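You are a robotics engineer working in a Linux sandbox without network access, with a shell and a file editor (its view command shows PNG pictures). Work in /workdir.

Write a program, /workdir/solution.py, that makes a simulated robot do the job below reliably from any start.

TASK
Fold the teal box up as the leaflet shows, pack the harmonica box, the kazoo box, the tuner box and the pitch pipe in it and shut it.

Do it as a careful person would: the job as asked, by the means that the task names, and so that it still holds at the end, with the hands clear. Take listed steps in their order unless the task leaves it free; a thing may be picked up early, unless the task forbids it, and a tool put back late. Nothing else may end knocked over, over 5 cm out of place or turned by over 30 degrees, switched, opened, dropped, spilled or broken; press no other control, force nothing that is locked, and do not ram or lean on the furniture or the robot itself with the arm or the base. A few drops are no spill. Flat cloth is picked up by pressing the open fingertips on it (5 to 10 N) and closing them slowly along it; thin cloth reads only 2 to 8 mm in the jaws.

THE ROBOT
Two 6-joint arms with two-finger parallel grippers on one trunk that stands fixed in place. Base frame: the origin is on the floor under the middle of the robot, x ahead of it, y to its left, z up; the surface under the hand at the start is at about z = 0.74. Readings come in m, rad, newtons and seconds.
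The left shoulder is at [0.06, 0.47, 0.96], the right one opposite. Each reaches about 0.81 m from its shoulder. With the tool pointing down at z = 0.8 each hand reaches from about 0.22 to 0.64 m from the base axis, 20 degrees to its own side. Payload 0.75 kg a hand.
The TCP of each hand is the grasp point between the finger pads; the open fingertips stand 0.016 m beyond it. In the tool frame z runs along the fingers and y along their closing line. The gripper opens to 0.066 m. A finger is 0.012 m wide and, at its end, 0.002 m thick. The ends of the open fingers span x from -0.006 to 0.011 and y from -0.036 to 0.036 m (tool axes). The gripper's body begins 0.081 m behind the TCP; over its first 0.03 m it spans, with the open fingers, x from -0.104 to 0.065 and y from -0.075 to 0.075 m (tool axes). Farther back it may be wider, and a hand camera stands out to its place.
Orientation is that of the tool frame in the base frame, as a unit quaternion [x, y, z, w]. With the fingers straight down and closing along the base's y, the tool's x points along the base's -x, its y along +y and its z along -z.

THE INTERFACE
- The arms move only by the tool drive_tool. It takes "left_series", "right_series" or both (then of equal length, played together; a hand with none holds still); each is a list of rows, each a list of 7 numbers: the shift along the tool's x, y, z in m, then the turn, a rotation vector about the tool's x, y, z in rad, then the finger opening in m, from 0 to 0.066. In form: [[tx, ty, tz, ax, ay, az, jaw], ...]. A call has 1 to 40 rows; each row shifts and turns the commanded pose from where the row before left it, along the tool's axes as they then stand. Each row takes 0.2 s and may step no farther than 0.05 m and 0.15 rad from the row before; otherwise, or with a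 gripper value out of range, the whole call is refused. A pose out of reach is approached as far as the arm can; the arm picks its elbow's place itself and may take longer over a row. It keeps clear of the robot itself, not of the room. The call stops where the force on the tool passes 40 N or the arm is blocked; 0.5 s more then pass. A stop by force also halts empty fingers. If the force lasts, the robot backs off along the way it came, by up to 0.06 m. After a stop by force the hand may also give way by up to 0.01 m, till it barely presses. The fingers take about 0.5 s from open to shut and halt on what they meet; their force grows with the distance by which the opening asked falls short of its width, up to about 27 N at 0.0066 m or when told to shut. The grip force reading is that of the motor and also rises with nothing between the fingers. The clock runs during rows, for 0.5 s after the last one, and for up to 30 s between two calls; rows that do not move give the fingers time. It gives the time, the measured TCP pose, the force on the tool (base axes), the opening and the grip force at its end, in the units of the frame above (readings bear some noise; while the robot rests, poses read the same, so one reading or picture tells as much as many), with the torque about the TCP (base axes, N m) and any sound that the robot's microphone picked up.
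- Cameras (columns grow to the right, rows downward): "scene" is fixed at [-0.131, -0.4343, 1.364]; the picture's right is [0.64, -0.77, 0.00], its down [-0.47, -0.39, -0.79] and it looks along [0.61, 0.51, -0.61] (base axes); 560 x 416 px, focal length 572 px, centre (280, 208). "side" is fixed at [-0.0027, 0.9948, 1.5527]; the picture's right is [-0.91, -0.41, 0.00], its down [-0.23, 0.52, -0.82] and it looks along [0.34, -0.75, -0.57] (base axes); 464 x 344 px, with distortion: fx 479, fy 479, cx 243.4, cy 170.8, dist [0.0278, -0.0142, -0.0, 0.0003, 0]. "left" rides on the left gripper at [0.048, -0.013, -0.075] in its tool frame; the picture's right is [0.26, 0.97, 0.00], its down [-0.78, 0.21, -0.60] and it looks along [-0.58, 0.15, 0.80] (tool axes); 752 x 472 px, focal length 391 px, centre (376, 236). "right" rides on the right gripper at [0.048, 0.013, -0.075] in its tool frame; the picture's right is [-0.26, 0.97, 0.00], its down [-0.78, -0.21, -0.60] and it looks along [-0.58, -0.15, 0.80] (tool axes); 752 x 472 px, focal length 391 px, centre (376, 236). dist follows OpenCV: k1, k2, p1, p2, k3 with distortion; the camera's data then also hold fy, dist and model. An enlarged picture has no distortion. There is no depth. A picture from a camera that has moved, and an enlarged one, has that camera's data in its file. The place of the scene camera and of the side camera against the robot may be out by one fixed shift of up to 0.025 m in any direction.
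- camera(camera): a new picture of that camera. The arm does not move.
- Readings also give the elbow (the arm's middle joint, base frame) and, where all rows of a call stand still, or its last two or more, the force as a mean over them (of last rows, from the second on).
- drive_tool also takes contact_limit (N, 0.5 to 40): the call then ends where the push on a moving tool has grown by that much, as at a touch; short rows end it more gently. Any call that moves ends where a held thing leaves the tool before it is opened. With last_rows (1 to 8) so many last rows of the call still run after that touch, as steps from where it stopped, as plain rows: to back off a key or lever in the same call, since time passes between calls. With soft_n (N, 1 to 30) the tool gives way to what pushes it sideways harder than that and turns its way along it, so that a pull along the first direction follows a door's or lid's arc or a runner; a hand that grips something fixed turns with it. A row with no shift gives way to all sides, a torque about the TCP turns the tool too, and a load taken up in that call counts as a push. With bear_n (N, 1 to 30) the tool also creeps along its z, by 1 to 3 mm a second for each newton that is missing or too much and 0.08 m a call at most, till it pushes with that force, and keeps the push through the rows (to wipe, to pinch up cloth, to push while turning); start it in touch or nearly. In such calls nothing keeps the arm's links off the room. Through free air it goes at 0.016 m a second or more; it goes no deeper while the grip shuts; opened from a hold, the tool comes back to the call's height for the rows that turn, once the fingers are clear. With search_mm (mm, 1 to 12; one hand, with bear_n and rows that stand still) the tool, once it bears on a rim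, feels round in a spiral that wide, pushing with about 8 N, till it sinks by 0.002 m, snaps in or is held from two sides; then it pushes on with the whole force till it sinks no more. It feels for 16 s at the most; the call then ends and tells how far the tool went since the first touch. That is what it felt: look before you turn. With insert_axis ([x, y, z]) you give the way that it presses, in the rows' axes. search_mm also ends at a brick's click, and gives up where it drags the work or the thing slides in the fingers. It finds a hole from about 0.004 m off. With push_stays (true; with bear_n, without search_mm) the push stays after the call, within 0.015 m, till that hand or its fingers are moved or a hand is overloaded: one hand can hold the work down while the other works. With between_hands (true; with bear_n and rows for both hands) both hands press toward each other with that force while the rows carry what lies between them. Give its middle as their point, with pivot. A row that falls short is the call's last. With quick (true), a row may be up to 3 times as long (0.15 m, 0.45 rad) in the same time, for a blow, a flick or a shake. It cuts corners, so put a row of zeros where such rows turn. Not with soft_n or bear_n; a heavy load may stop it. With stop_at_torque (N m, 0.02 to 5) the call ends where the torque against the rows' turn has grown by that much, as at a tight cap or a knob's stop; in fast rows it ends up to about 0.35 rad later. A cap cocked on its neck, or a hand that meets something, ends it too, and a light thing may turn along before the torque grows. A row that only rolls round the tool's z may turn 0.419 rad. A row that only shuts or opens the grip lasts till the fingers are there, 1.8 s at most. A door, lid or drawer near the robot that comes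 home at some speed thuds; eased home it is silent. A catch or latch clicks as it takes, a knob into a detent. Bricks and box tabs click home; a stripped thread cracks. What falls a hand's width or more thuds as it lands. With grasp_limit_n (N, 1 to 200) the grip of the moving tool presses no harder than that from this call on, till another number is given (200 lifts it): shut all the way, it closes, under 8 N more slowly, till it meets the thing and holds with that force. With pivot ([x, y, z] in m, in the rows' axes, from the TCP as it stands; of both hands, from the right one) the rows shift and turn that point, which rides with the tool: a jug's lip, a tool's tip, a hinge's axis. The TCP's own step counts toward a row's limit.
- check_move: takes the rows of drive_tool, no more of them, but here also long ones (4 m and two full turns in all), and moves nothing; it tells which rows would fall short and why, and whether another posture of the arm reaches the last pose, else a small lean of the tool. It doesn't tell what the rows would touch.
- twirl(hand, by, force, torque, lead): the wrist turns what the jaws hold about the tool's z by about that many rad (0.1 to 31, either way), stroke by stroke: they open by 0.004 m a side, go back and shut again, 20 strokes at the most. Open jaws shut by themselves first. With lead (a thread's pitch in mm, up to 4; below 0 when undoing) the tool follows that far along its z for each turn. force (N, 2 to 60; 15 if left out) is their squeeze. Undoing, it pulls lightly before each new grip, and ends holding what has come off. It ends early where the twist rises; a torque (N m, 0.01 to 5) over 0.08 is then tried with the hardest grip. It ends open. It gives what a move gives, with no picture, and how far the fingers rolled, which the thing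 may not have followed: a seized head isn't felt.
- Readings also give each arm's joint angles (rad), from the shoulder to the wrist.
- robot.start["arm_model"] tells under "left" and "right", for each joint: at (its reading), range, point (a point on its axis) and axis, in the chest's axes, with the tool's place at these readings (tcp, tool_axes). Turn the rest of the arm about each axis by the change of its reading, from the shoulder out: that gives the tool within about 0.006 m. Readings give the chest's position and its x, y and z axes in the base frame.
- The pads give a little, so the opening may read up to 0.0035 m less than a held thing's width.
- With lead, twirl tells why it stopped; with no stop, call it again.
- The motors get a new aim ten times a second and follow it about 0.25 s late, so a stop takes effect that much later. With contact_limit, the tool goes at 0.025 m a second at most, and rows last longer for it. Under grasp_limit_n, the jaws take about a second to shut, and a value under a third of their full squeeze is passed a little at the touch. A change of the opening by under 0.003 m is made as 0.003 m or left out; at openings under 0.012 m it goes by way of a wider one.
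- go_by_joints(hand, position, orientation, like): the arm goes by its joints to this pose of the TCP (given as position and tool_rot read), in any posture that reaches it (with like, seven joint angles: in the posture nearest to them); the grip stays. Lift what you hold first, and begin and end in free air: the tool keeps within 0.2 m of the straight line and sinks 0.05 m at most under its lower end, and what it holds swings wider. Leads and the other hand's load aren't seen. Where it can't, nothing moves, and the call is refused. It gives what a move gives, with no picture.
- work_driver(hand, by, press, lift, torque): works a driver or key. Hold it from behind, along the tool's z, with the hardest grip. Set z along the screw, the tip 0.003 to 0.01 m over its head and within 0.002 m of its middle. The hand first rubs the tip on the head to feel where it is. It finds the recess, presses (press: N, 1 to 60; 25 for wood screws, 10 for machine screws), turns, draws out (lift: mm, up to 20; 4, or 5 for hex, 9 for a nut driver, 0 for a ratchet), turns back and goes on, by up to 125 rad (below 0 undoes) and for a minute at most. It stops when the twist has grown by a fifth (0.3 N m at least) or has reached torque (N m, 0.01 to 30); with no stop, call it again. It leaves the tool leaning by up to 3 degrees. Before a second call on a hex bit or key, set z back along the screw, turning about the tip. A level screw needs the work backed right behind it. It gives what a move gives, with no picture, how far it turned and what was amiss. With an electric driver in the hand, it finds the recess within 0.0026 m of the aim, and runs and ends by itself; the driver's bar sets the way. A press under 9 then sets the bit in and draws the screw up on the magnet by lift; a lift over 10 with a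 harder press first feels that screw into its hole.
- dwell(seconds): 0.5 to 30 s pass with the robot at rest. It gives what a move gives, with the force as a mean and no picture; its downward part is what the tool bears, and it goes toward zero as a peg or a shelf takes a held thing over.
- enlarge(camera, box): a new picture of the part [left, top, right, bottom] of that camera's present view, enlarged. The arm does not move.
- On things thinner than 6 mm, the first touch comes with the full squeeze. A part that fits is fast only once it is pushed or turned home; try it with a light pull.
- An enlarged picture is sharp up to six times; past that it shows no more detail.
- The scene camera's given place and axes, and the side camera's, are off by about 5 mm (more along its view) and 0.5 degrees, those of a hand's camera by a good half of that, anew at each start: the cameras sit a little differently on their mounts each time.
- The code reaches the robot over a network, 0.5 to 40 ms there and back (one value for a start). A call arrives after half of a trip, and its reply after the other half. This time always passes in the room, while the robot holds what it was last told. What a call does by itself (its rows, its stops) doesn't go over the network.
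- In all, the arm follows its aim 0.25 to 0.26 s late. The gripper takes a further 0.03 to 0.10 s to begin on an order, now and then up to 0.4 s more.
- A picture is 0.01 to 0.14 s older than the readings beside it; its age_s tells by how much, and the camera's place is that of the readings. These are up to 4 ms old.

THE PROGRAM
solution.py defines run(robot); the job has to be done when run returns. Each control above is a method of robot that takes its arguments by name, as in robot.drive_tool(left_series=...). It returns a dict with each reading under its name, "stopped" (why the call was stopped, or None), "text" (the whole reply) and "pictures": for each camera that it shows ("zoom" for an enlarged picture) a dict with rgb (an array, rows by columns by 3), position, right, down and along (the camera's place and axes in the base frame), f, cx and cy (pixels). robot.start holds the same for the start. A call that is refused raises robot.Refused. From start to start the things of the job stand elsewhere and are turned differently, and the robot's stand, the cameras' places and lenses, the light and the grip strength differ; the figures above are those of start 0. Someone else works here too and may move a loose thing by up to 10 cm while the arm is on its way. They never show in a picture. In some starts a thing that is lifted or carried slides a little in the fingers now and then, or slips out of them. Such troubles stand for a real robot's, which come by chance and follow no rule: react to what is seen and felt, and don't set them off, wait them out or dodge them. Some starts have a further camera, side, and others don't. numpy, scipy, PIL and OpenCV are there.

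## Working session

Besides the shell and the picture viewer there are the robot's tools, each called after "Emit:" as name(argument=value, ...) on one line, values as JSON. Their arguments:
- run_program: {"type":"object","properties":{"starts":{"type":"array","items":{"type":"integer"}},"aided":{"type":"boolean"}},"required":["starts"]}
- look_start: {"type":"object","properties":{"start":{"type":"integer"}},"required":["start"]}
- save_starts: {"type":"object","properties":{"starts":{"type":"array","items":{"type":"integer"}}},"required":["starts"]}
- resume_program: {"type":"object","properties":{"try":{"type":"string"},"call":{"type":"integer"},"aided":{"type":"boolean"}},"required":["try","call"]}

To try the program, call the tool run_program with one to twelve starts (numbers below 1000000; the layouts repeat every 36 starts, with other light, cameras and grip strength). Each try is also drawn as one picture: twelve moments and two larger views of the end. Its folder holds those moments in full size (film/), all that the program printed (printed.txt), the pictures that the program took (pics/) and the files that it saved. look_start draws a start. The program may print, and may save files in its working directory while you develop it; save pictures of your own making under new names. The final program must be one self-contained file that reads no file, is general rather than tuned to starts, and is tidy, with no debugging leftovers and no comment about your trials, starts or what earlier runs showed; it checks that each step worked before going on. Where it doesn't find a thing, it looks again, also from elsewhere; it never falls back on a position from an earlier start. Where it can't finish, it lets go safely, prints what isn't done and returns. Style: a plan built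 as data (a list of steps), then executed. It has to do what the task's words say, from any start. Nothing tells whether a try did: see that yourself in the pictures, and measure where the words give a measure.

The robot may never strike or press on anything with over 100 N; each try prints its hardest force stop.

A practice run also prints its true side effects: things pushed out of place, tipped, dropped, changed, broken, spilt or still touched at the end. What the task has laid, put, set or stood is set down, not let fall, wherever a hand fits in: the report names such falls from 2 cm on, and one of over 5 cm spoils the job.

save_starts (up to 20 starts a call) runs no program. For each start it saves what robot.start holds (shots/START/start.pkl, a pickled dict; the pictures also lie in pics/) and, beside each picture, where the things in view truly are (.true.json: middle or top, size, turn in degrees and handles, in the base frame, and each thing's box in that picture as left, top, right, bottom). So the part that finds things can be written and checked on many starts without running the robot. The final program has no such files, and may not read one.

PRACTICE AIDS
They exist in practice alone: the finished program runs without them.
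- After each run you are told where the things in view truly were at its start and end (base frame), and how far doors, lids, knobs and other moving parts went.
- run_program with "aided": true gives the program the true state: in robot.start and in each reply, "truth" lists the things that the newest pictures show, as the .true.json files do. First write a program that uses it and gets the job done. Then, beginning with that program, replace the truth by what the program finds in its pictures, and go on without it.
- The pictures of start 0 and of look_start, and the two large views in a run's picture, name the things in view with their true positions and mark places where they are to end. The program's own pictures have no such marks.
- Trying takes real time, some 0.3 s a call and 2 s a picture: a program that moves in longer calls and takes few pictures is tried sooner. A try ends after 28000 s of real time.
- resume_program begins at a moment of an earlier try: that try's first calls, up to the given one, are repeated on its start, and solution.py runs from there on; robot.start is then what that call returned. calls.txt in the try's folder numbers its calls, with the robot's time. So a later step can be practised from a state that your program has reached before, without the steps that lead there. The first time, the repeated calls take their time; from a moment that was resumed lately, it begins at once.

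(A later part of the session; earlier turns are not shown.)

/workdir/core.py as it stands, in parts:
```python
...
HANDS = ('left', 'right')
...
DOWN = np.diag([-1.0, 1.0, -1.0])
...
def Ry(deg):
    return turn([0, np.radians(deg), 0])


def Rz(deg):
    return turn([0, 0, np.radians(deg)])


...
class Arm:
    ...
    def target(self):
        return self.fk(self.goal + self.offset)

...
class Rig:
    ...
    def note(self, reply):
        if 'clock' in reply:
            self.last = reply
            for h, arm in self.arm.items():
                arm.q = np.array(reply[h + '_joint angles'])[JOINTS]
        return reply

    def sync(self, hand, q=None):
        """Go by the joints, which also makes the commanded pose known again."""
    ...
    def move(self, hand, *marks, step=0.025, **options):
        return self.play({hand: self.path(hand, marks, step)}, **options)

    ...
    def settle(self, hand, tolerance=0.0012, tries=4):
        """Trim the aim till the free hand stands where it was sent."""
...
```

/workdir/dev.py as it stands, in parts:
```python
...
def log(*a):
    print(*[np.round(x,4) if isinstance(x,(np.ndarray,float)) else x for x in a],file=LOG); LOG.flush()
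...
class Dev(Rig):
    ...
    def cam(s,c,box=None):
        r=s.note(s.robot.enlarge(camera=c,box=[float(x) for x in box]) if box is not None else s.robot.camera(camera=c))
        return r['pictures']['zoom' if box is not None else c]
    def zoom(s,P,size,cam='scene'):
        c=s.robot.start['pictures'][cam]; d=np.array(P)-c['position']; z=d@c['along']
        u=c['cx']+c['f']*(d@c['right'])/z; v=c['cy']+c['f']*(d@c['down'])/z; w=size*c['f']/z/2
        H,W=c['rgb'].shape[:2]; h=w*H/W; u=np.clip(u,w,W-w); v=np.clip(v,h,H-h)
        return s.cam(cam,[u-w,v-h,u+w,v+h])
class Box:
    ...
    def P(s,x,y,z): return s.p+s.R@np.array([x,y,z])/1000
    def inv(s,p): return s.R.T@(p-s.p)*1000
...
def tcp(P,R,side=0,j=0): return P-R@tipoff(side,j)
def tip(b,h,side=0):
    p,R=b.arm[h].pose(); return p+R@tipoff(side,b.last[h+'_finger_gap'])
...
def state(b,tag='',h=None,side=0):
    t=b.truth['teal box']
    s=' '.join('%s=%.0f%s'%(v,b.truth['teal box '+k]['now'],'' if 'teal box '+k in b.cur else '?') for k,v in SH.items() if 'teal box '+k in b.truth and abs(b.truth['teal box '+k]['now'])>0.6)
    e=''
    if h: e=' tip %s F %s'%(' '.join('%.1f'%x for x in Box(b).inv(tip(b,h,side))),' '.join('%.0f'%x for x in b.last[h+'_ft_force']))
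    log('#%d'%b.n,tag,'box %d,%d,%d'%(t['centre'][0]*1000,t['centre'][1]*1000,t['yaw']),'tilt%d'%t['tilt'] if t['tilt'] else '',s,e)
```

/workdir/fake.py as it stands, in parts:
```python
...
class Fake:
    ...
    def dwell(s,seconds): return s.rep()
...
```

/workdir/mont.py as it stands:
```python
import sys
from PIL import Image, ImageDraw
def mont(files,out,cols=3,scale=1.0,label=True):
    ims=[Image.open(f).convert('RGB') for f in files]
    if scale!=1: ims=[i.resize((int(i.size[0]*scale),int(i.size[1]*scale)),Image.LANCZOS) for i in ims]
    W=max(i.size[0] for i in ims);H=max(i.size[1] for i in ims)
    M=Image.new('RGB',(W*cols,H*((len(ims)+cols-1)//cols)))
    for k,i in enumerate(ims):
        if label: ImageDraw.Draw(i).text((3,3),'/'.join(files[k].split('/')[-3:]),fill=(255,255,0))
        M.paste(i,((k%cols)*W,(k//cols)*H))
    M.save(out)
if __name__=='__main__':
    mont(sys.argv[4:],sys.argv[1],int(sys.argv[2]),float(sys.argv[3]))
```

```bash
cd /workdir; ls; cat core.py
```

```text
an1.py
an2.py
an3.py
an4.py
core.py
dev.py
exp.py
fake.py
last.sh
lib0.py
mont.py
outl.py
pics
rect.py
runs
shots
solution.py
start0
tmp
top.py
vis0.py
import numpy as np
from scipy.spatial.transform import Rotation as Rot

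HANDS = ('left', 'right')
UP = np.array([0.0, 0.0, 1.0])
DOWN = np.diag([-1.0, 1.0, -1.0])
OPEN = 0.066
JOINTS = [0, 1, 3, 4, 5, 6]


def turn(v):
    v = np.asarray(v, float)
    a = np.sqrt(v @ v)
    if a < 1e-12:
        return np.eye(3)
    x, y, z = v / a
    K = np.array([[0, -z, y], [z, 0, -x], [-y, x, 0]])
    return np.eye(3) + np.sin(a) * K + (1 - np.cos(a)) * K @ K


def turn_of(R):
    return Rot.from_matrix(R).as_rotvec()


def unit(v):
    v = np.asarray(v, float)
    return v / np.linalg.norm(v)


def Rx(deg):
    return turn([np.radians(deg), 0, 0])


def Ry(deg):
    return turn([0, np.radians(deg), 0])


def Rz(deg):
    return turn([0, 0, np.radians(deg)])


class Unreachable(Exception):
    pass


class Arm:
    """Kinematics of one arm, and the aims that bring it to a pose in spite of its friction."""
    GIVE = np.array([5, 5.6, 6.4, 20, 20, 50]) / 1000
    MAX_REACH = 0.596

    def __init__(self, name, start):
        model, chest = start['arm_model'][name], np.array(start['chest position'])
        self.name = name
        self.q0 = np.array(model['at'])[JOINTS]
        self.points = np.array(model['point'])[JOINTS] + chest
        self.axes = np.array([unit(model['axis'][j]) for j in JOINTS])
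        self.limits = np.array(model['range'])[JOINTS]
        self.p0 = np.array(model['tcp']) + chest
        self.R0 = Rot.from_matrix(np.array(model['tool_axes']).T).as_matrix()
        self.shoulder = self.points[1]
        self.offset = np.zeros(6)
        self.q = self.q0.copy()
        self.goal = self.q0.copy()
        self.aim = self.fk(self.q0)
        self.sense = np.zeros(6)
        self.trim = np.zeros(6)
        self.push = np.zeros(3)
        self.jaw = OPEN

    def chain(self, q):
        R, t, axes, points = np.eye(3), np.zeros(3), [], []
        for axis, point, angle in zip(self.axes, self.points, q - self.q0):
            axes.append(R @ axis)
            points.append(R @ point + t)
            r = turn(axis * angle)
            t, R = t + R @ (point - r @ point), R @ r
        return R @ self.p0 + t, R @ self.R0, np.array(axes), np.array(points)

    def fk(self, q):
        return self.chain(q)[:2]

    def jacobian(self, q):
        p, R, axes, points = self.chain(q)
        return p, R, np.vstack([np.cross(axes, p - points).T, axes.T])

    def ik(self, p, R, q):
        if np.linalg.norm(p - 0.2 * R[:, 2] - self.shoulder) > self.MAX_REACH:
            raise Unreachable('%s arm: too far' % self.name)
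        q = np.array(q, float)
        for _ in range(60):
            p1, R1, J = self.jacobian(q)
            e = np.r_[p - p1, turn_of(R @ R1.T)]
            if np.abs(e).max() < 2e-5:
                if (q < self.limits[:, 0] + 0.04).any() or (q > self.limits[:, 1] - 0.04).any():
                    raise Unreachable('%s arm: joint at its end %s' % (self.name, q))
                return q
            d = np.linalg.solve(J.T @ J + 1e-6 * np.eye(6), J.T @ e)
            q += d * min(1, 0.3 / np.abs(d).max())
        raise Unreachable('%s arm: no posture' % self.name)

    def pose(self):
        return self.fk(self.q + self.offset)

    def target(self):
        return self.fk(self.goal + self.offset)

    def lag(self, q):
        """Middle and half width of the band in which each joint comes to rest beside its aim."""
        p, R, axes, points = self.chain(q)
        masses = [(0.8, 0.3 * points[1] + 0.7 * points[2]), (0.9, points[3]), (0.7, p - 0.11 * R[:, 2])]
        load = sum(9.81 * m * np.linalg.norm((c - self.shoulder)[:2]) for m, c in masses)
        half = 0.00205 * load
        return np.array([0, 0.004 + half, 0.008, 0, 0, 0]), np.array([0.002, half, 0.008, 0.003, 0.004, 0.0035])

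    def row(self, q, jaw, push):
        """The row that takes the joints on to q while the tool pushes with the force push."""
        self.sense = np.clip(self.sense + (q - self.goal) / 0.002, -1, 1)
        self.goal, self.jaw, self.push = q, jaw, push
        middle, half = self.lag(q)
        aim = q - middle + half * self.sense + self.trim + self.GIVE * (self.jacobian(q)[2][:3].T @ push)
        (p0, R0), (p1, R1) = self.aim, self.fk(aim)
        self.aim = p1, R1
        return [float(x) for x in np.r_[R0.T @ (p1 - p0), turn_of(R0.T @ R1), jaw]]


class Rig:
    def __init__(self, robot):
        self.robot = robot
        self.arm = {h: Arm(h, robot.start) for h in HANDS}
        self.note(robot.start)

    def note(self, reply):
        if 'clock' in reply:
            self.last = reply
            for h, arm in self.arm.items():
                arm.q = np.array(reply[h + '_joint angles'])[JOINTS]
        return reply

    def sync(self, hand, q=None):
        """Go by the joints, which also makes the commanded pose known again."""
        arm = self.arm[hand]
        q = arm.q if q is None else q
        p, R = arm.fk(q)
        self.note(self.robot.go_by_joints(hand=hand, position=p.tolist(), orientation=Rot.from_matrix(R).as_quat().tolist(),
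                                          like=np.insert(q, 2, 0.0).tolist()))
        arm.aim, arm.goal, arm.trim, arm.push = (p, R), arm.q.copy(), np.zeros(6), np.zeros(3)

    def path(self, hand, marks, step=0.025):
        """Joint rows through marks, each (position, rotation, jaw, push); None keeps a value."""
        arm = self.arm[hand]
        (p0, R0), jaw0, push0, q, rows = arm.target(), arm.jaw, arm.push, arm.goal, []
        for mark in marks:
            mark = tuple(mark) + (None,) * (5 - len(mark))
            p, R, jaw, push, pace = (a if m is None else m for m, a in zip(mark, (p0, R0, jaw0, push0, step)))
            p, push, w = np.asarray(p, float), np.asarray(push, float), turn_of(R @ R0.T)
            n = max(1, int(np.ceil(max(np.linalg.norm(p - p0) / pace, np.linalg.norm(w) / min(0.1, pace * 10),
                                       np.linalg.norm(push - push0) / 6))))
            for u in np.arange(1, n + 1) / n:
                q = arm.ik(p0 + (p - p0) * u, turn(w * u) @ R0, q + arm.offset) - arm.offset
                rows.append((q, jaw0 + (jaw - jaw0) * u, push0 + (push - push0) * u))
            p0, R0, jaw0, push0 = p, R, jaw, push
        return rows

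    def play(self, paths, **options):
        n = max(len(rows) for rows in paths.values())
        for i in range(0, n, 40):
            series = {h + '_series': [self.arm[h].row(*rows[min(k, len(rows) - 1)]) for k in range(i, min(n, i + 40))]
                      for h, rows in paths.items()}
            reply = self.note(self.robot.drive_tool(**series, **options))
            if reply['stopped']:
                return reply['stopped']

    def move(self, hand, *marks, step=0.025, **options):
        return self.play({hand: self.path(hand, marks, step)}, **options)

    def both(self, left, right, step=0.025):
        return self.play({'left': self.path('left', left, step), 'right': self.path('right', right, step)})

    def settle(self, hand, tolerance=0.0012, tries=4):
        """Trim the aim till the free hand stands where it was sent."""
        arm = self.arm[hand]
        goal = arm.goal.copy()
        for _ in range(tries):
            miss = arm.target()[0] - arm.pose()[0]
            if np.linalg.norm(miss) < tolerance:
                break
            d = goal - arm.q
            d[:3] = np.linalg.solve(arm.jacobian(arm.q)[2][:3, :3], miss)
            d[3:] = 0
            middle, half = arm.lag(goal)
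            onward = np.where(np.abs(d) > 0.0012, np.sign(d), arm.sense)
            arm.trim = np.clip(arm.trim + np.where(onward * arm.sense > 0, 0.9, 0.6) * d, -0.02, 0.02)
            arm.sense = onward
            self.play({hand: [(goal, arm.jaw, arm.push)]})
```

```bash
cd /workdir; cat dev.py; cat exp.py; cat fake.py; cat last.sh; ls runs
```

```text
import pickle
LOG=open('log.txt','w')
def log(*a):
    print(*[np.round(x,4) if isinstance(x,(np.ndarray,float)) else x for x in a],file=LOG); LOG.flush()
CAL2={'left':[-0.4,-1.9,7.1,-4.8,-13.9,-34.4],'right':[-15.6,-10.9,9.9,54.5,-13.2,-9.8]}
class Dev(Rig):
    def __init__(s,robot):
        s.truth={}; s.n=-1; s.hist={}
        Rig.__init__(s,robot)
        for h in HANDS: s.arm[h].offset=np.array(CAL2[h])/1000
    def note(s,r):
        s.n+=1
        for t in r.get('truth',[]): s.truth[t['name']]=t
        s.cur={t['name'] for t in r.get('truth',[])}
        if r['stopped']: log('STOP',r['stopped'])
        elif 'clock' in r and not r['text'].strip().split('\n')[-1].startswith('chest'): log('TEXT',r['text'].strip().split('\n')[-1])
        return Rig.note(s,r)
    def cam(s,c,box=None):
        r=s.note(s.robot.enlarge(camera=c,box=[float(x) for x in box]) if box is not None else s.robot.camera(camera=c))
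        return r['pictures']['zoom' if box is not None else c]
    def zoom(s,P,size,cam='scene'):
        c=s.robot.start['pictures'][cam]; d=np.array(P)-c['position']; z=d@c['along']
        u=c['cx']+c['f']*(d@c['right'])/z; v=c['cy']+c['f']*(d@c['down'])/z; w=size*c['f']/z/2
        H,W=c['rgb'].shape[:2]; h=w*H/W; u=np.clip(u,w,W-w); v=np.clip(v,h,H-h)
        return s.cam(cam,[u-w,v-h,u+w,v+h])
class Box:
    def __init__(s,b):
        t=b.truth['teal box']; s.p=np.array([t['centre'][0],t['centre'][1],0.74]); s.R=Rz(t['yaw'])
    def P(s,x,y,z): return s.p+s.R@np.array([x,y,z])/1000
    def inv(s,p): return s.R.T@(p-s.p)*1000
def tipoff(side,j): return np.array([0.002,side*j/2,0.016])
def tcp(P,R,side=0,j=0): return P-R@tipoff(side,j)
def tip(b,h,side=0):
    p,R=b.arm[h].pose(); return p+R@tipoff(side,b.last[h+'_finger_gap'])
SH={'left side':'LS','right side':'RS','front wall':'FW','back wall':'BW','left front ear':'LF','right front ear':'RF','left back ear':'LB','right back ear':'RB','wall top':'WT','inner wall':'IW','lid':'LID','lid flap':'FL','left lid wing':'LW','right lid wing':'RW'}
def state(b,tag='',h=None,side=0):
    t=b.truth['teal box']
    s=' '.join('%s=%.0f%s'%(v,b.truth['teal box '+k]['now'],'' if 'teal box '+k in b.cur else '?') for k,v in SH.items() if 'teal box '+k in b.truth and abs(b.truth['teal box '+k]['now'])>0.6)
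    e=''
    if h: e=' tip %s F %s'%(' '.join('%.1f'%x for x in Box(b).inv(tip(b,h,side))),' '.join('%.0f'%x for x in b.last[h+'_ft_force']))
    log('#%d'%b.n,tag,'box %d,%d,%d'%(t['centre'][0]*1000,t['centre'][1]*1000,t['yaw']),'tilt%d'%t['tilt'] if t['tilt'] else '',s,e)
def run(robot):
    b=Dev(robot); B=Box(b)
    for h in HANDS: b.sync(h)
    Rr=Rz(62)@Ry(-42)@DOWN
    b.both([(B.P(-90,100,200),B.R@Rz(-90)@DOWN,0.066)],[(B.P(0,-100,150),Rr,0.0)])
    b.move('right',(tcp(B.P(35,-55,18),Rr),)); b.settle('right')
    b.move('right',(tcp(B.P(35,-55,8),Rr),),(None,None,None,[0,0,-15]),step=0.004); state(b,'hold','right')
    for tilt in (12,28):
        Rl=B.R@Ry(-tilt)@Rz(-90)@DOWN
        T=lambda x,z,R=Rl,j=0.066:(tcp(B.P(x,-5,z),R,-1,j),R,j)
        b.move('left',T(-152,50),T(-152,12)); b.settle('left'); state(b,'above','left',-1)
        b.move('left',T(-152,0),step=0.004); state(b,'down','left',-1)
        p=b.arm['left'].target()[0]
        for j in (0.056,0.046,0.036):
            b.move('left',(p,Rl,j),(p,Rl,j)); state(b,'close','left',-1)
        b.cam('left'); b.zoom(B.P(-140,-10,10),0.15)
        for z in (2,4,6,8,11,15):
            b.move('left',(p+[0,0,z/1000],)); state(b,'lift','left',-1)
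        b.cam('left')
        if b.truth['teal box left side']['now']>10: break
        b.move('left',(p+[0,0,0.05],Rl,0.066))
    for x in (-128,-115,-98,-85,-75,-66):
        b.move('left',T(x,25 if x<-120 else 32),step=0.008); state(b,'push','left',-1)
        if x>-100:
            b.move('left',T(-138,32),step=0.015); state(b,'  rel','left',-1)
    b.note(robot.dwell(seconds=5)); state(b,'5s')
    b.note(robot.dwell(seconds=20)); state(b,'25s')
"""Kinematic dry run: python3 fake.py START"""
import pickle,sys,json,glob,os,numpy as np,runpy
from scipy.spatial.transform import Rotation as Rot
s=int(sys.argv[1]); st=pickle.load(open(f'shots/{s}/start.pkl','rb')); T={}
for f in glob.glob(f'shots/{s}/pics/*.true.json'):
    for t in json.load(open(f))['things']: T[t['name']]=t
st['truth']=list(T.values()); os.chdir('tmp'); M=runpy.run_path('../solution.py')
class Fake:
    Refused=RuntimeError
    def __init__(s):
        s.start=st; s.arm={h:M['Arm'](h,st) for h in M['HANDS']}; s.cmd={h:a.fk(a.q0) for h,a in s.arm.items()}; s.r=dict(st); s.r['text']='chest'
    def rep(s):
        for h,a in s.arm.items():
            a.MAX_REACH=0.605; a.limits=a.limits*0+[-9,9]
            a.q=a.ik(*s.cmd[h],a.q); s.r[h+'_joint angles']=np.insert(a.q,2,0)
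        return dict(s.r)
    def drive_tool(s,**k):
        for h in s.arm:
            for r in k.get(h+'_series',[]):
                assert np.linalg.norm(r[:3])<=0.05 and np.linalg.norm(r[3:6])<=0.15 and 0<=r[6]<=0.066,r
                p,R=s.cmd[h]; s.cmd[h]=(p+R@r[:3],R@M['turn'](r[3:6])); s.r[h+'_finger_gap']=r[6]; s.rep()
        return s.rep()
    def go_by_joints(s,hand,position,orientation,like):
        s.cmd[hand]=(np.array(position),Rot.from_quat(orientation).as_matrix()); s.arm[hand].q=np.delete(like,2); return s.rep()
    def dwell(s,seconds): return s.rep()
    def camera(s,camera): return dict(stopped=None,pictures=st['pictures'],truth=st['truth'])
    def enlarge(s,camera,box): return dict(stopped=None,pictures={'zoom':st['pictures'][camera]},truth=st['truth'])
M['run'](Fake()); print('dry run ok')
d=$(ls -d runs/* | tail -1); echo $d; cat $d/log.txt; tail -5 $d/printed.txt | cut -c1-300
python3 mont.py tmp/m.png ${1:-3} ${2:-0.8} $(ls $d/pics/*.png | grep -v '/000_')
002_start0
003_start0
004_start0
005_start0
006_start2
007_start2
008_start2
009_start2
010_start2
011_start2
012_start2
```

View /workdir/tmp/m.png

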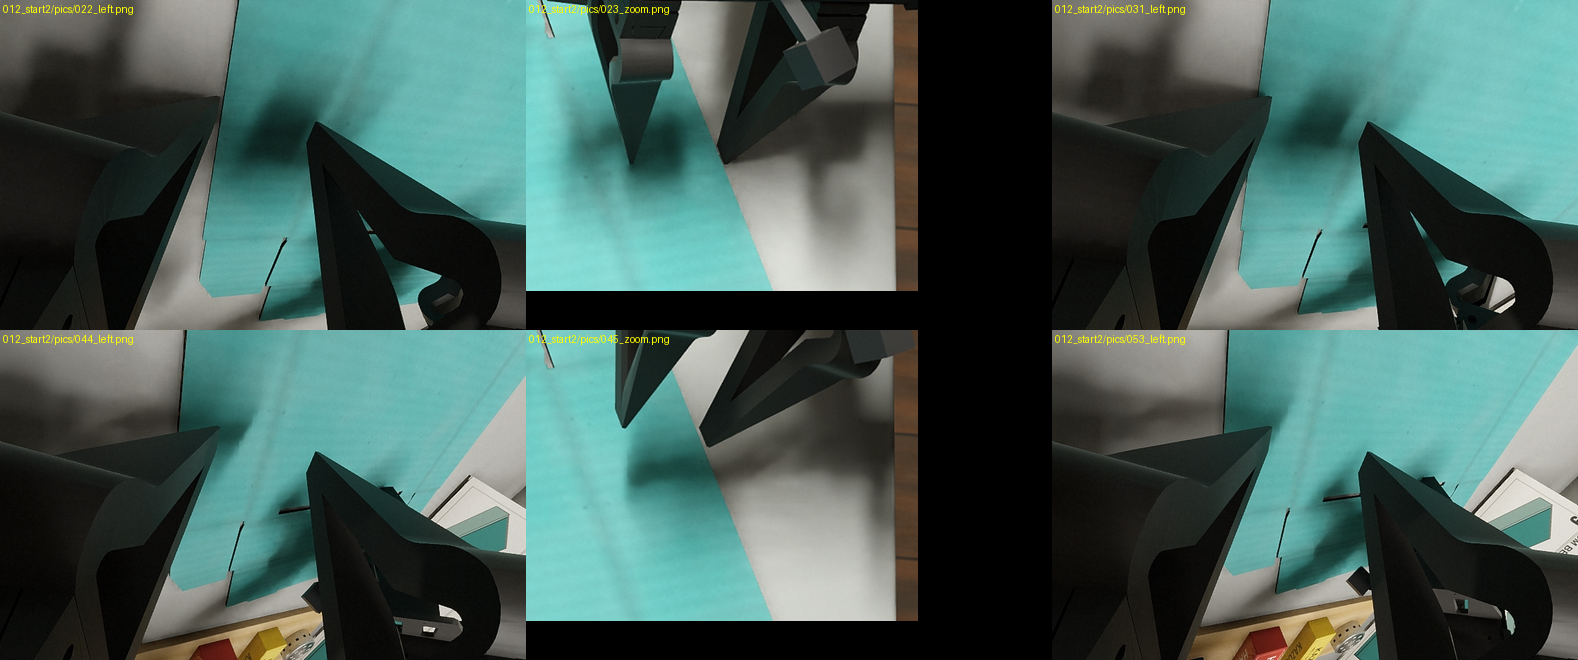

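```bash
cd /workdir; ls start0/pics shots/2/pics runs/012_start2 runs/002_start0/pics runs/003_start0/pics | head -80; cat runs/012_start2/log.txt; python3 mont.py tmp/m.png 2 1.0 start0/pics/000_scene.png start0/pics/000_side.png start0/pics/000_left.png start0/pics/000_right.png
```

```text
runs/002_start0/pics:
000_left.json
000_left.png
000_right.json
000_right.png
000_scene.json
000_scene.png
000_side.json
000_side.png
001_zoom.json
001_zoom.png
002_zoom.json
002_zoom.png
003_zoom.json
003_zoom.png
004_zoom.json
004_zoom.png
005_zoom.json
005_zoom.png
006_zoom.json
006_zoom.png
007_zoom.json
007_zoom.png
008_zoom.json
008_zoom.png
009_zoom.json
009_zoom.png
010_zoom.json
010_zoom.png
011_zoom.json
011_zoom.png

runs/003_start0/pics:
000_left.json
000_left.png
000_right.json
000_right.png
000_scene.json
000_scene.png
000_side.json
000_side.png
016_scene.json
016_scene.png
017_zoom.json
017_zoom.png
018_left.json
018_left.png

runs/012_start2:
calls.txt
film
film.png
log.txt
pics
printed.txt
solution.py

shots/2/pics:
000_left.json
000_left.png
000_left.true.json
000_right.json
000_right.png
000_right.true.json
000_scene.json
000_scene.png
000_scene.true.json
000_side.json
000_side.png
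000_side.true.json

start0/pics:
000_left.json
000_left.png
000_right.json
000_right.png
000_scene.json
000_scene.png
000_side.json
000_side.png
#9 hold box 399,106,19    tip 36.4 -54.7 8.2 F -1 -4 29
#14 above box 399,106,19    tip -152.1 -4.2 11.1 F -2 4 -6
#15 down box 399,106,19    tip -152.8 -3.9 0.5 F -4 7 16
#16 close box 399,106,19    tip -151.2 -4.5 1.1 F -3 4 16
#17 close box 399,106,19    tip -148.8 -4.9 1.1 F -3 1 14
#18 close box 399,106,19    tip -146.0 -5.1 1.2 F -3 3 12
#21 lift box 399,106,19    tip -144.7 -3.1 1.2 F 3 -8 -8
#22 lift box 399,106,19    tip -144.5 -3.1 1.2 F 3 -8 -8
#23 lift box 399,106,19  LS=2  tip -144.3 -3.6 4.4 F 2 -8 -8
#24 lift box 399,106,19    tip -141.0 -2.0 5.4 F 2 -5 -9
#25 lift box 399,106,19    tip -141.1 -1.5 7.7 F 2 -3 -8
#26 lift box 399,106,19    tip -140.2 -1.2 12.4 F -1 -1 -8
#33 above box 399,106,19    tip -151.7 -3.8 28.6 F -3 11 2
#34 down box 399,106,19    tip -151.4 -4.8 22.9 F -2 6 5
#35 close box 399,106,19    tip -146.5 -5.1 25.4 F -1 6 4
#36 close box 399,106,19    tip -141.7 -4.9 26.6 F -2 7 4
#37 close box 399,106,19    tip -137.9 -5.3 29.1 F -1 6 4
#40 lift box 399,106,19    tip -137.6 -4.6 32.4 F 1 -2 -8
#41 lift box 399,106,19    tip -137.5 -4.9 33.9 F 1 -0 -8
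#42 lift box 399,106,19    tip -138.1 -5.4 36.9 F 1 -3 -8
#43 lift box 399,106,19    tip -138.2 -4.0 37.4 F -0 -1 -8
#44 lift box 399,106,19    tip -137.9 -4.8 41.1 F 1 -2 -8
#45 lift box 399,106,19    tip -138.0 -4.9 44.8 F 1 -2 -9
#48 push box 399,106,19    tip -126.1 -3.1 46.2 F -0 -1 5
#49 push box 399,106,19    tip -113.7 -4.8 54.1 F 0 -1 -7
#50 push box 399,106,19    tip -96.3 -8.2 55.1 F 3 -8 -2
#51   rel box 399,106,19    tip -137.7 -3.0 55.4 F 5 -12 -7
#52 push box 399,106,19    tip -87.8 -4.1 55.1 F -5 9 4
#53   rel box 399,106,19    tip -142.2 -3.6 55.9 F 4 -14 -7
#54 push box 399,107,19    tip -92.9 -5.1 54.3 F -6 11 4
#55   rel box 399,107,19    tip -157.9 -4.0 55.3 F 2 -6 -5
#56 push box 399,107,19    tip -88.9 -5.1 55.1 F -6 10 4
#57   rel box 399,107,19    tip -163.4 -5.1 55.8 F 3 -11 -4
#58 5s box 399,107,19   
#59 25s box 399,107,19   
```

View /workdir/tmp/m.png

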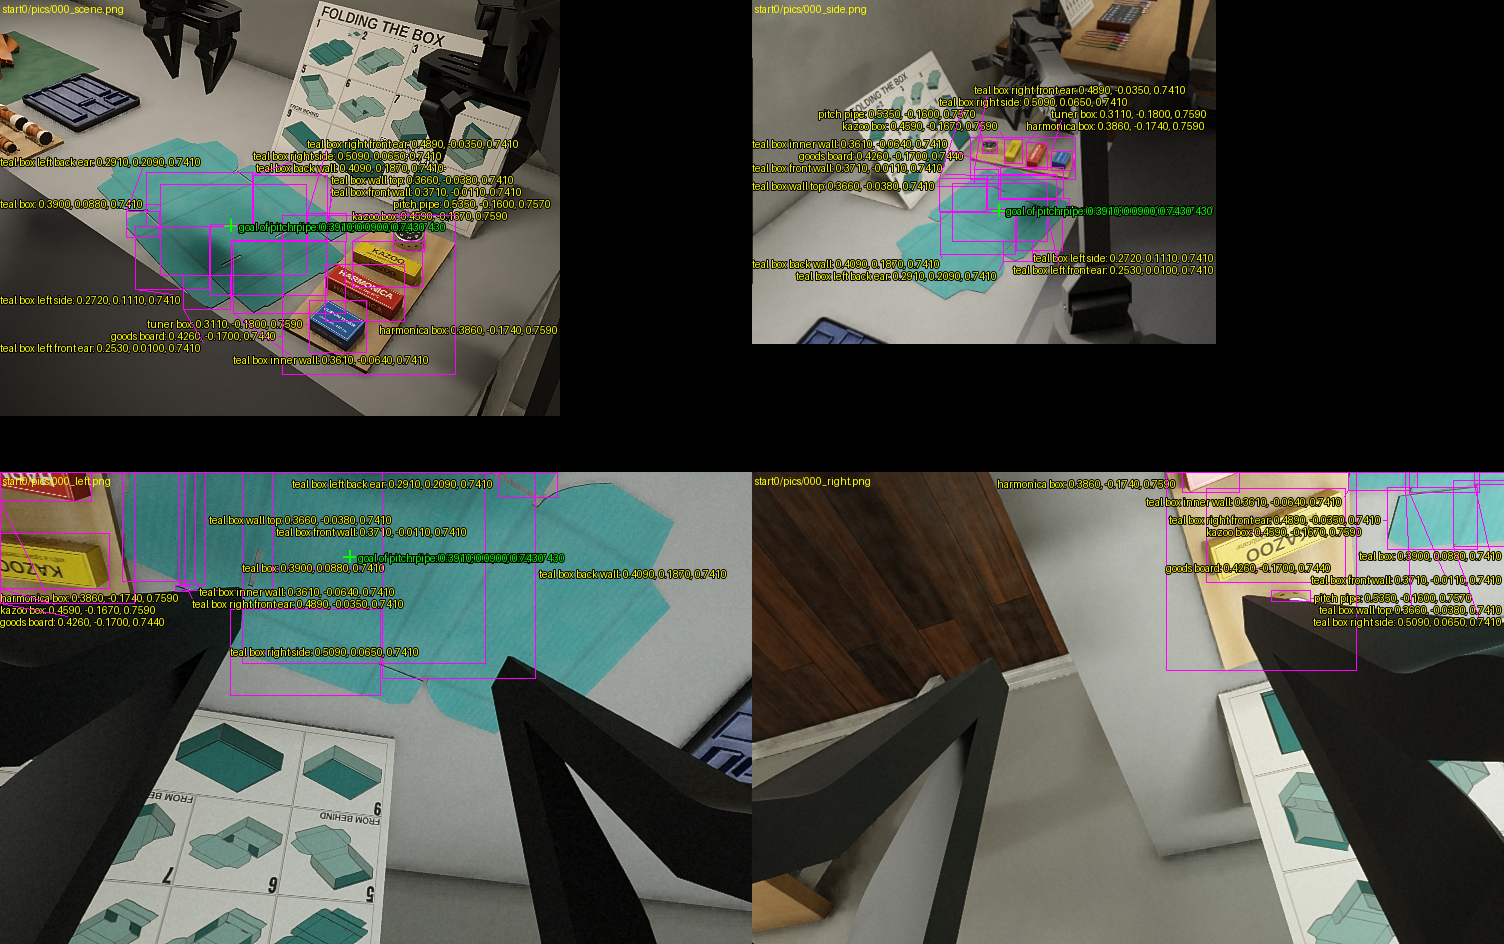

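```bash
cd /workdir; ls runs/002_start0/pics/*.png runs/004_start0/pics/*.png tmp pics; python3 mont.py tmp/m.png 3 0.9 runs/002_start0/pics/00[1-9]_zoom.png
```

```text
runs/002_start0/pics/000_left.png
runs/002_start0/pics/000_right.png
runs/002_start0/pics/000_scene.png
runs/002_start0/pics/000_side.png
runs/002_start0/pics/001_zoom.png
runs/002_start0/pics/002_zoom.png
runs/002_start0/pics/003_zoom.png
runs/002_start0/pics/004_zoom.png
runs/002_start0/pics/005_zoom.png
runs/002_start0/pics/006_zoom.png
runs/002_start0/pics/007_zoom.png
runs/002_start0/pics/008_zoom.png
runs/002_start0/pics/009_zoom.png
runs/002_start0/pics/010_zoom.png
runs/002_start0/pics/011_zoom.png
runs/004_start0/pics/000_left.png
runs/004_start0/pics/000_right.png
runs/004_start0/pics/000_scene.png
runs/004_start0/pics/000_side.png
runs/004_start0/pics/002_zoom.png
runs/004_start0/pics/003_zoom.png
runs/004_start0/pics/006_zoom.png
runs/004_start0/pics/010_zoom.png
runs/004_start0/pics/011_zoom.png
runs/004_start0/pics/012_zoom.png
runs/004_start0/pics/017_left.png
runs/004_start0/pics/020_left.png
runs/004_start0/pics/023_left.png
runs/004_start0/pics/027_left.png
runs/004_start0/pics/030_left.png
runs/004_start0/pics/034_left.png
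runs/004_start0/pics/037_left.png
runs/004_start0/pics/041_left.png
runs/004_start0/pics/044_left.png
runs/004_start0/pics/048_left.png
runs/004_start0/pics/051_left.png
runs/004_start0/pics/055_left.png
runs/004_start0/pics/058_left.png
runs/004_start0/pics/062_left.png
runs/004_start0/pics/067_right.png
runs/004_start0/pics/070_right.png
runs/004_start0/pics/074_right.png
runs/004_start0/pics/077_right.png
runs/004_start0/pics/081_right.png
runs/004_start0/pics/084_right.png
runs/004_start0/pics/088_right.png
runs/004_start0/pics/091_right.png
runs/004_start0/pics/095_right.png
runs/004_start0/pics/098_right.png

pics:

tmp:
log.txt
m.png
```

View /workdir/tmp/m.png

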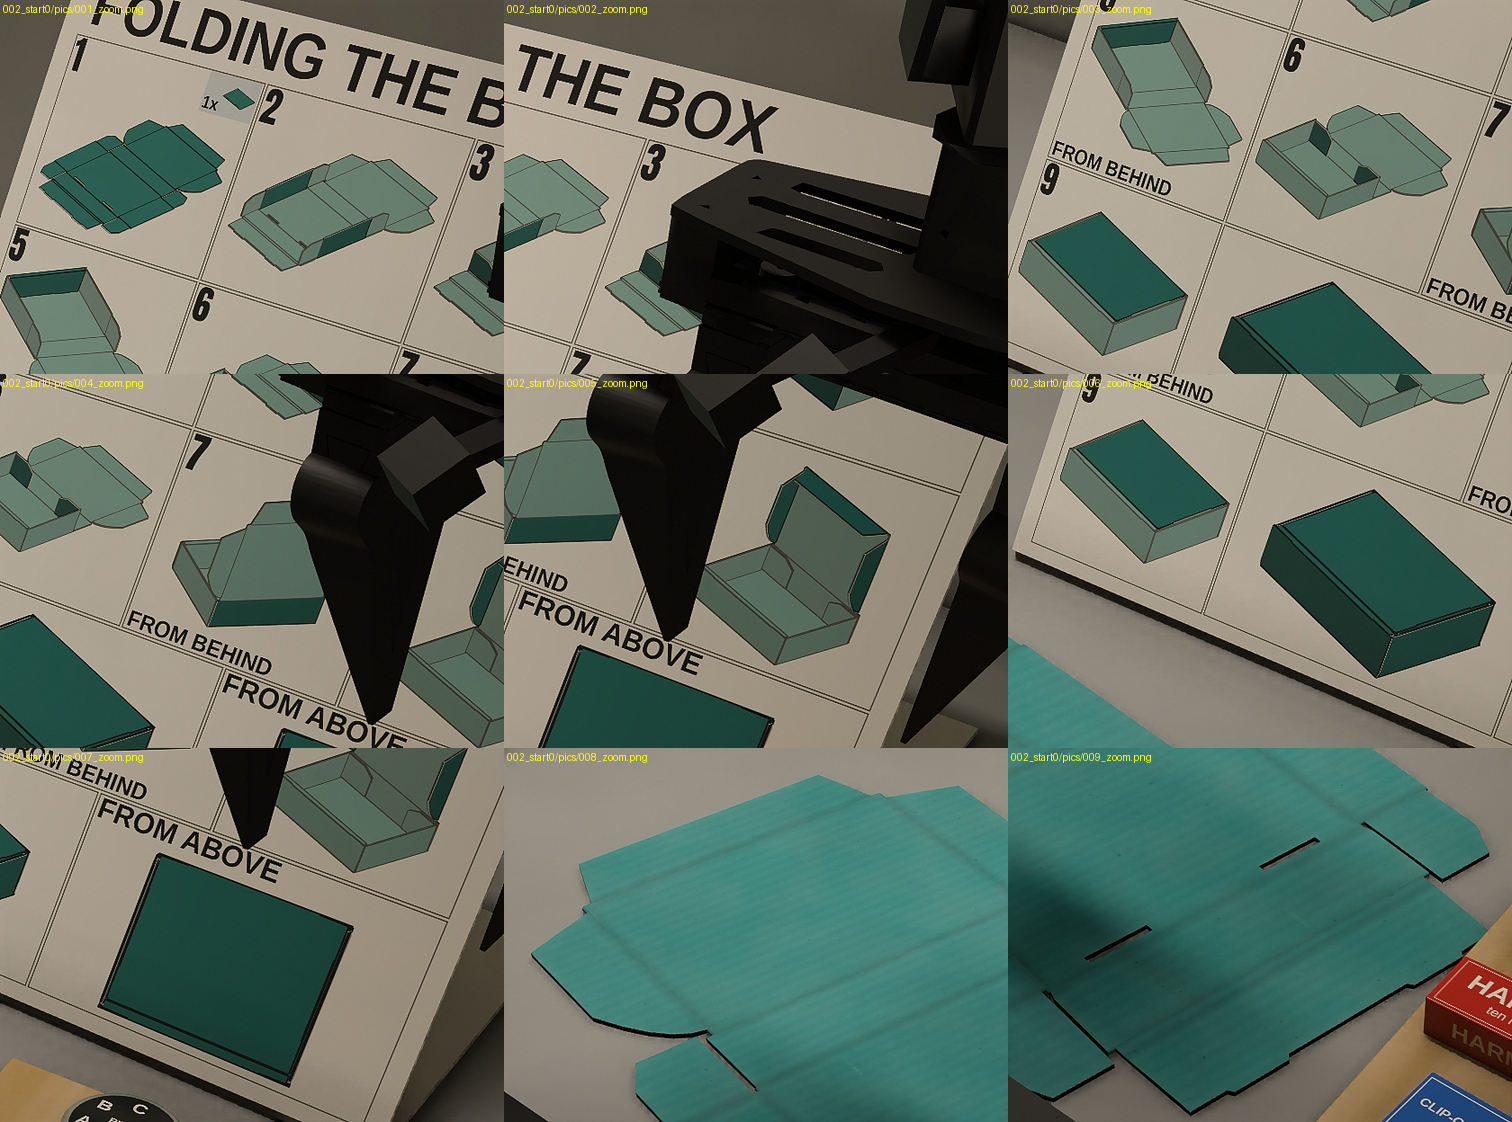

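```bash
cd /workdir; cat > exp.py <<'EOF'
def run(robot):
    b=Dev(robot); B=Box(b)
    for h in HANDS: b.sync(h)
    b.move('left',(B.P(-90,100,200),B.R@Rz(-90)@DOWN,0.066))
    RR=lambda t:B.R@Ry(-t)@Rz(-90)@DOWN
    gap=lambda:b.last['left_finger_gap']
    def st(tag):
        state(b,tag,'left',-1); log('      pivot',np.round(B.inv(tip(b,'left',1)),1),'gap %.1f grip %.1f'%(gap()*1000,b.last['left_grip_force']),np.round(b.last['left_ft_torque'],2))
    T=lambda x,z,t,j=0.066:(tcp(B.P(x,0,z),RR(t),1,j),RR(t),j)
    b.move('left',T(-85,50,3),T(-85,14,3)); b.settle('left'); st('above')
    b.move('left',T(-85,4,3),(None,None,None,[0,0,-18]),step=0.004); st('down')
    b.cam('left')
    p=b.arm['left'].target()[0]
    b.move('left',(p,None,0.06),(p,None,0.054),(p,),(p,),grasp_limit_n=8); st('close')
    b.cam('left'); b.zoom(B.P(-120,0,10),0.15)
    x=B.inv(tip(b,'left',1))[0]
    for t in (1,-1,-3,-6,-9,-13,-18,-24,-30):
        g=gap(); P,R,_=T(x,4,t,g)
        b.move('left',(P,R,max(0,g-0.006)),step=0.004); st('roll %d'%t)
        if t in (-6,-18): b.cam('left'); b.zoom(B.P(-120,0,10),0.15)
        if gap()<0.035: break
    b.cam('left'); b.zoom(B.P(-120,0,10),0.15)
    b.move('left',(None,None,0.066,[0,0,0]),(None,),(None,)); st('open')
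    b.move('left',(b.arm['left'].target()[0]+[0,0,0.08],)); st('up')
    b.note(robot.dwell(seconds=10)); state(b,'10s')
EOF
cat core.py dev.py exp.py > solution.py; python3 fake.py 2
```

```text
dry run ok
```

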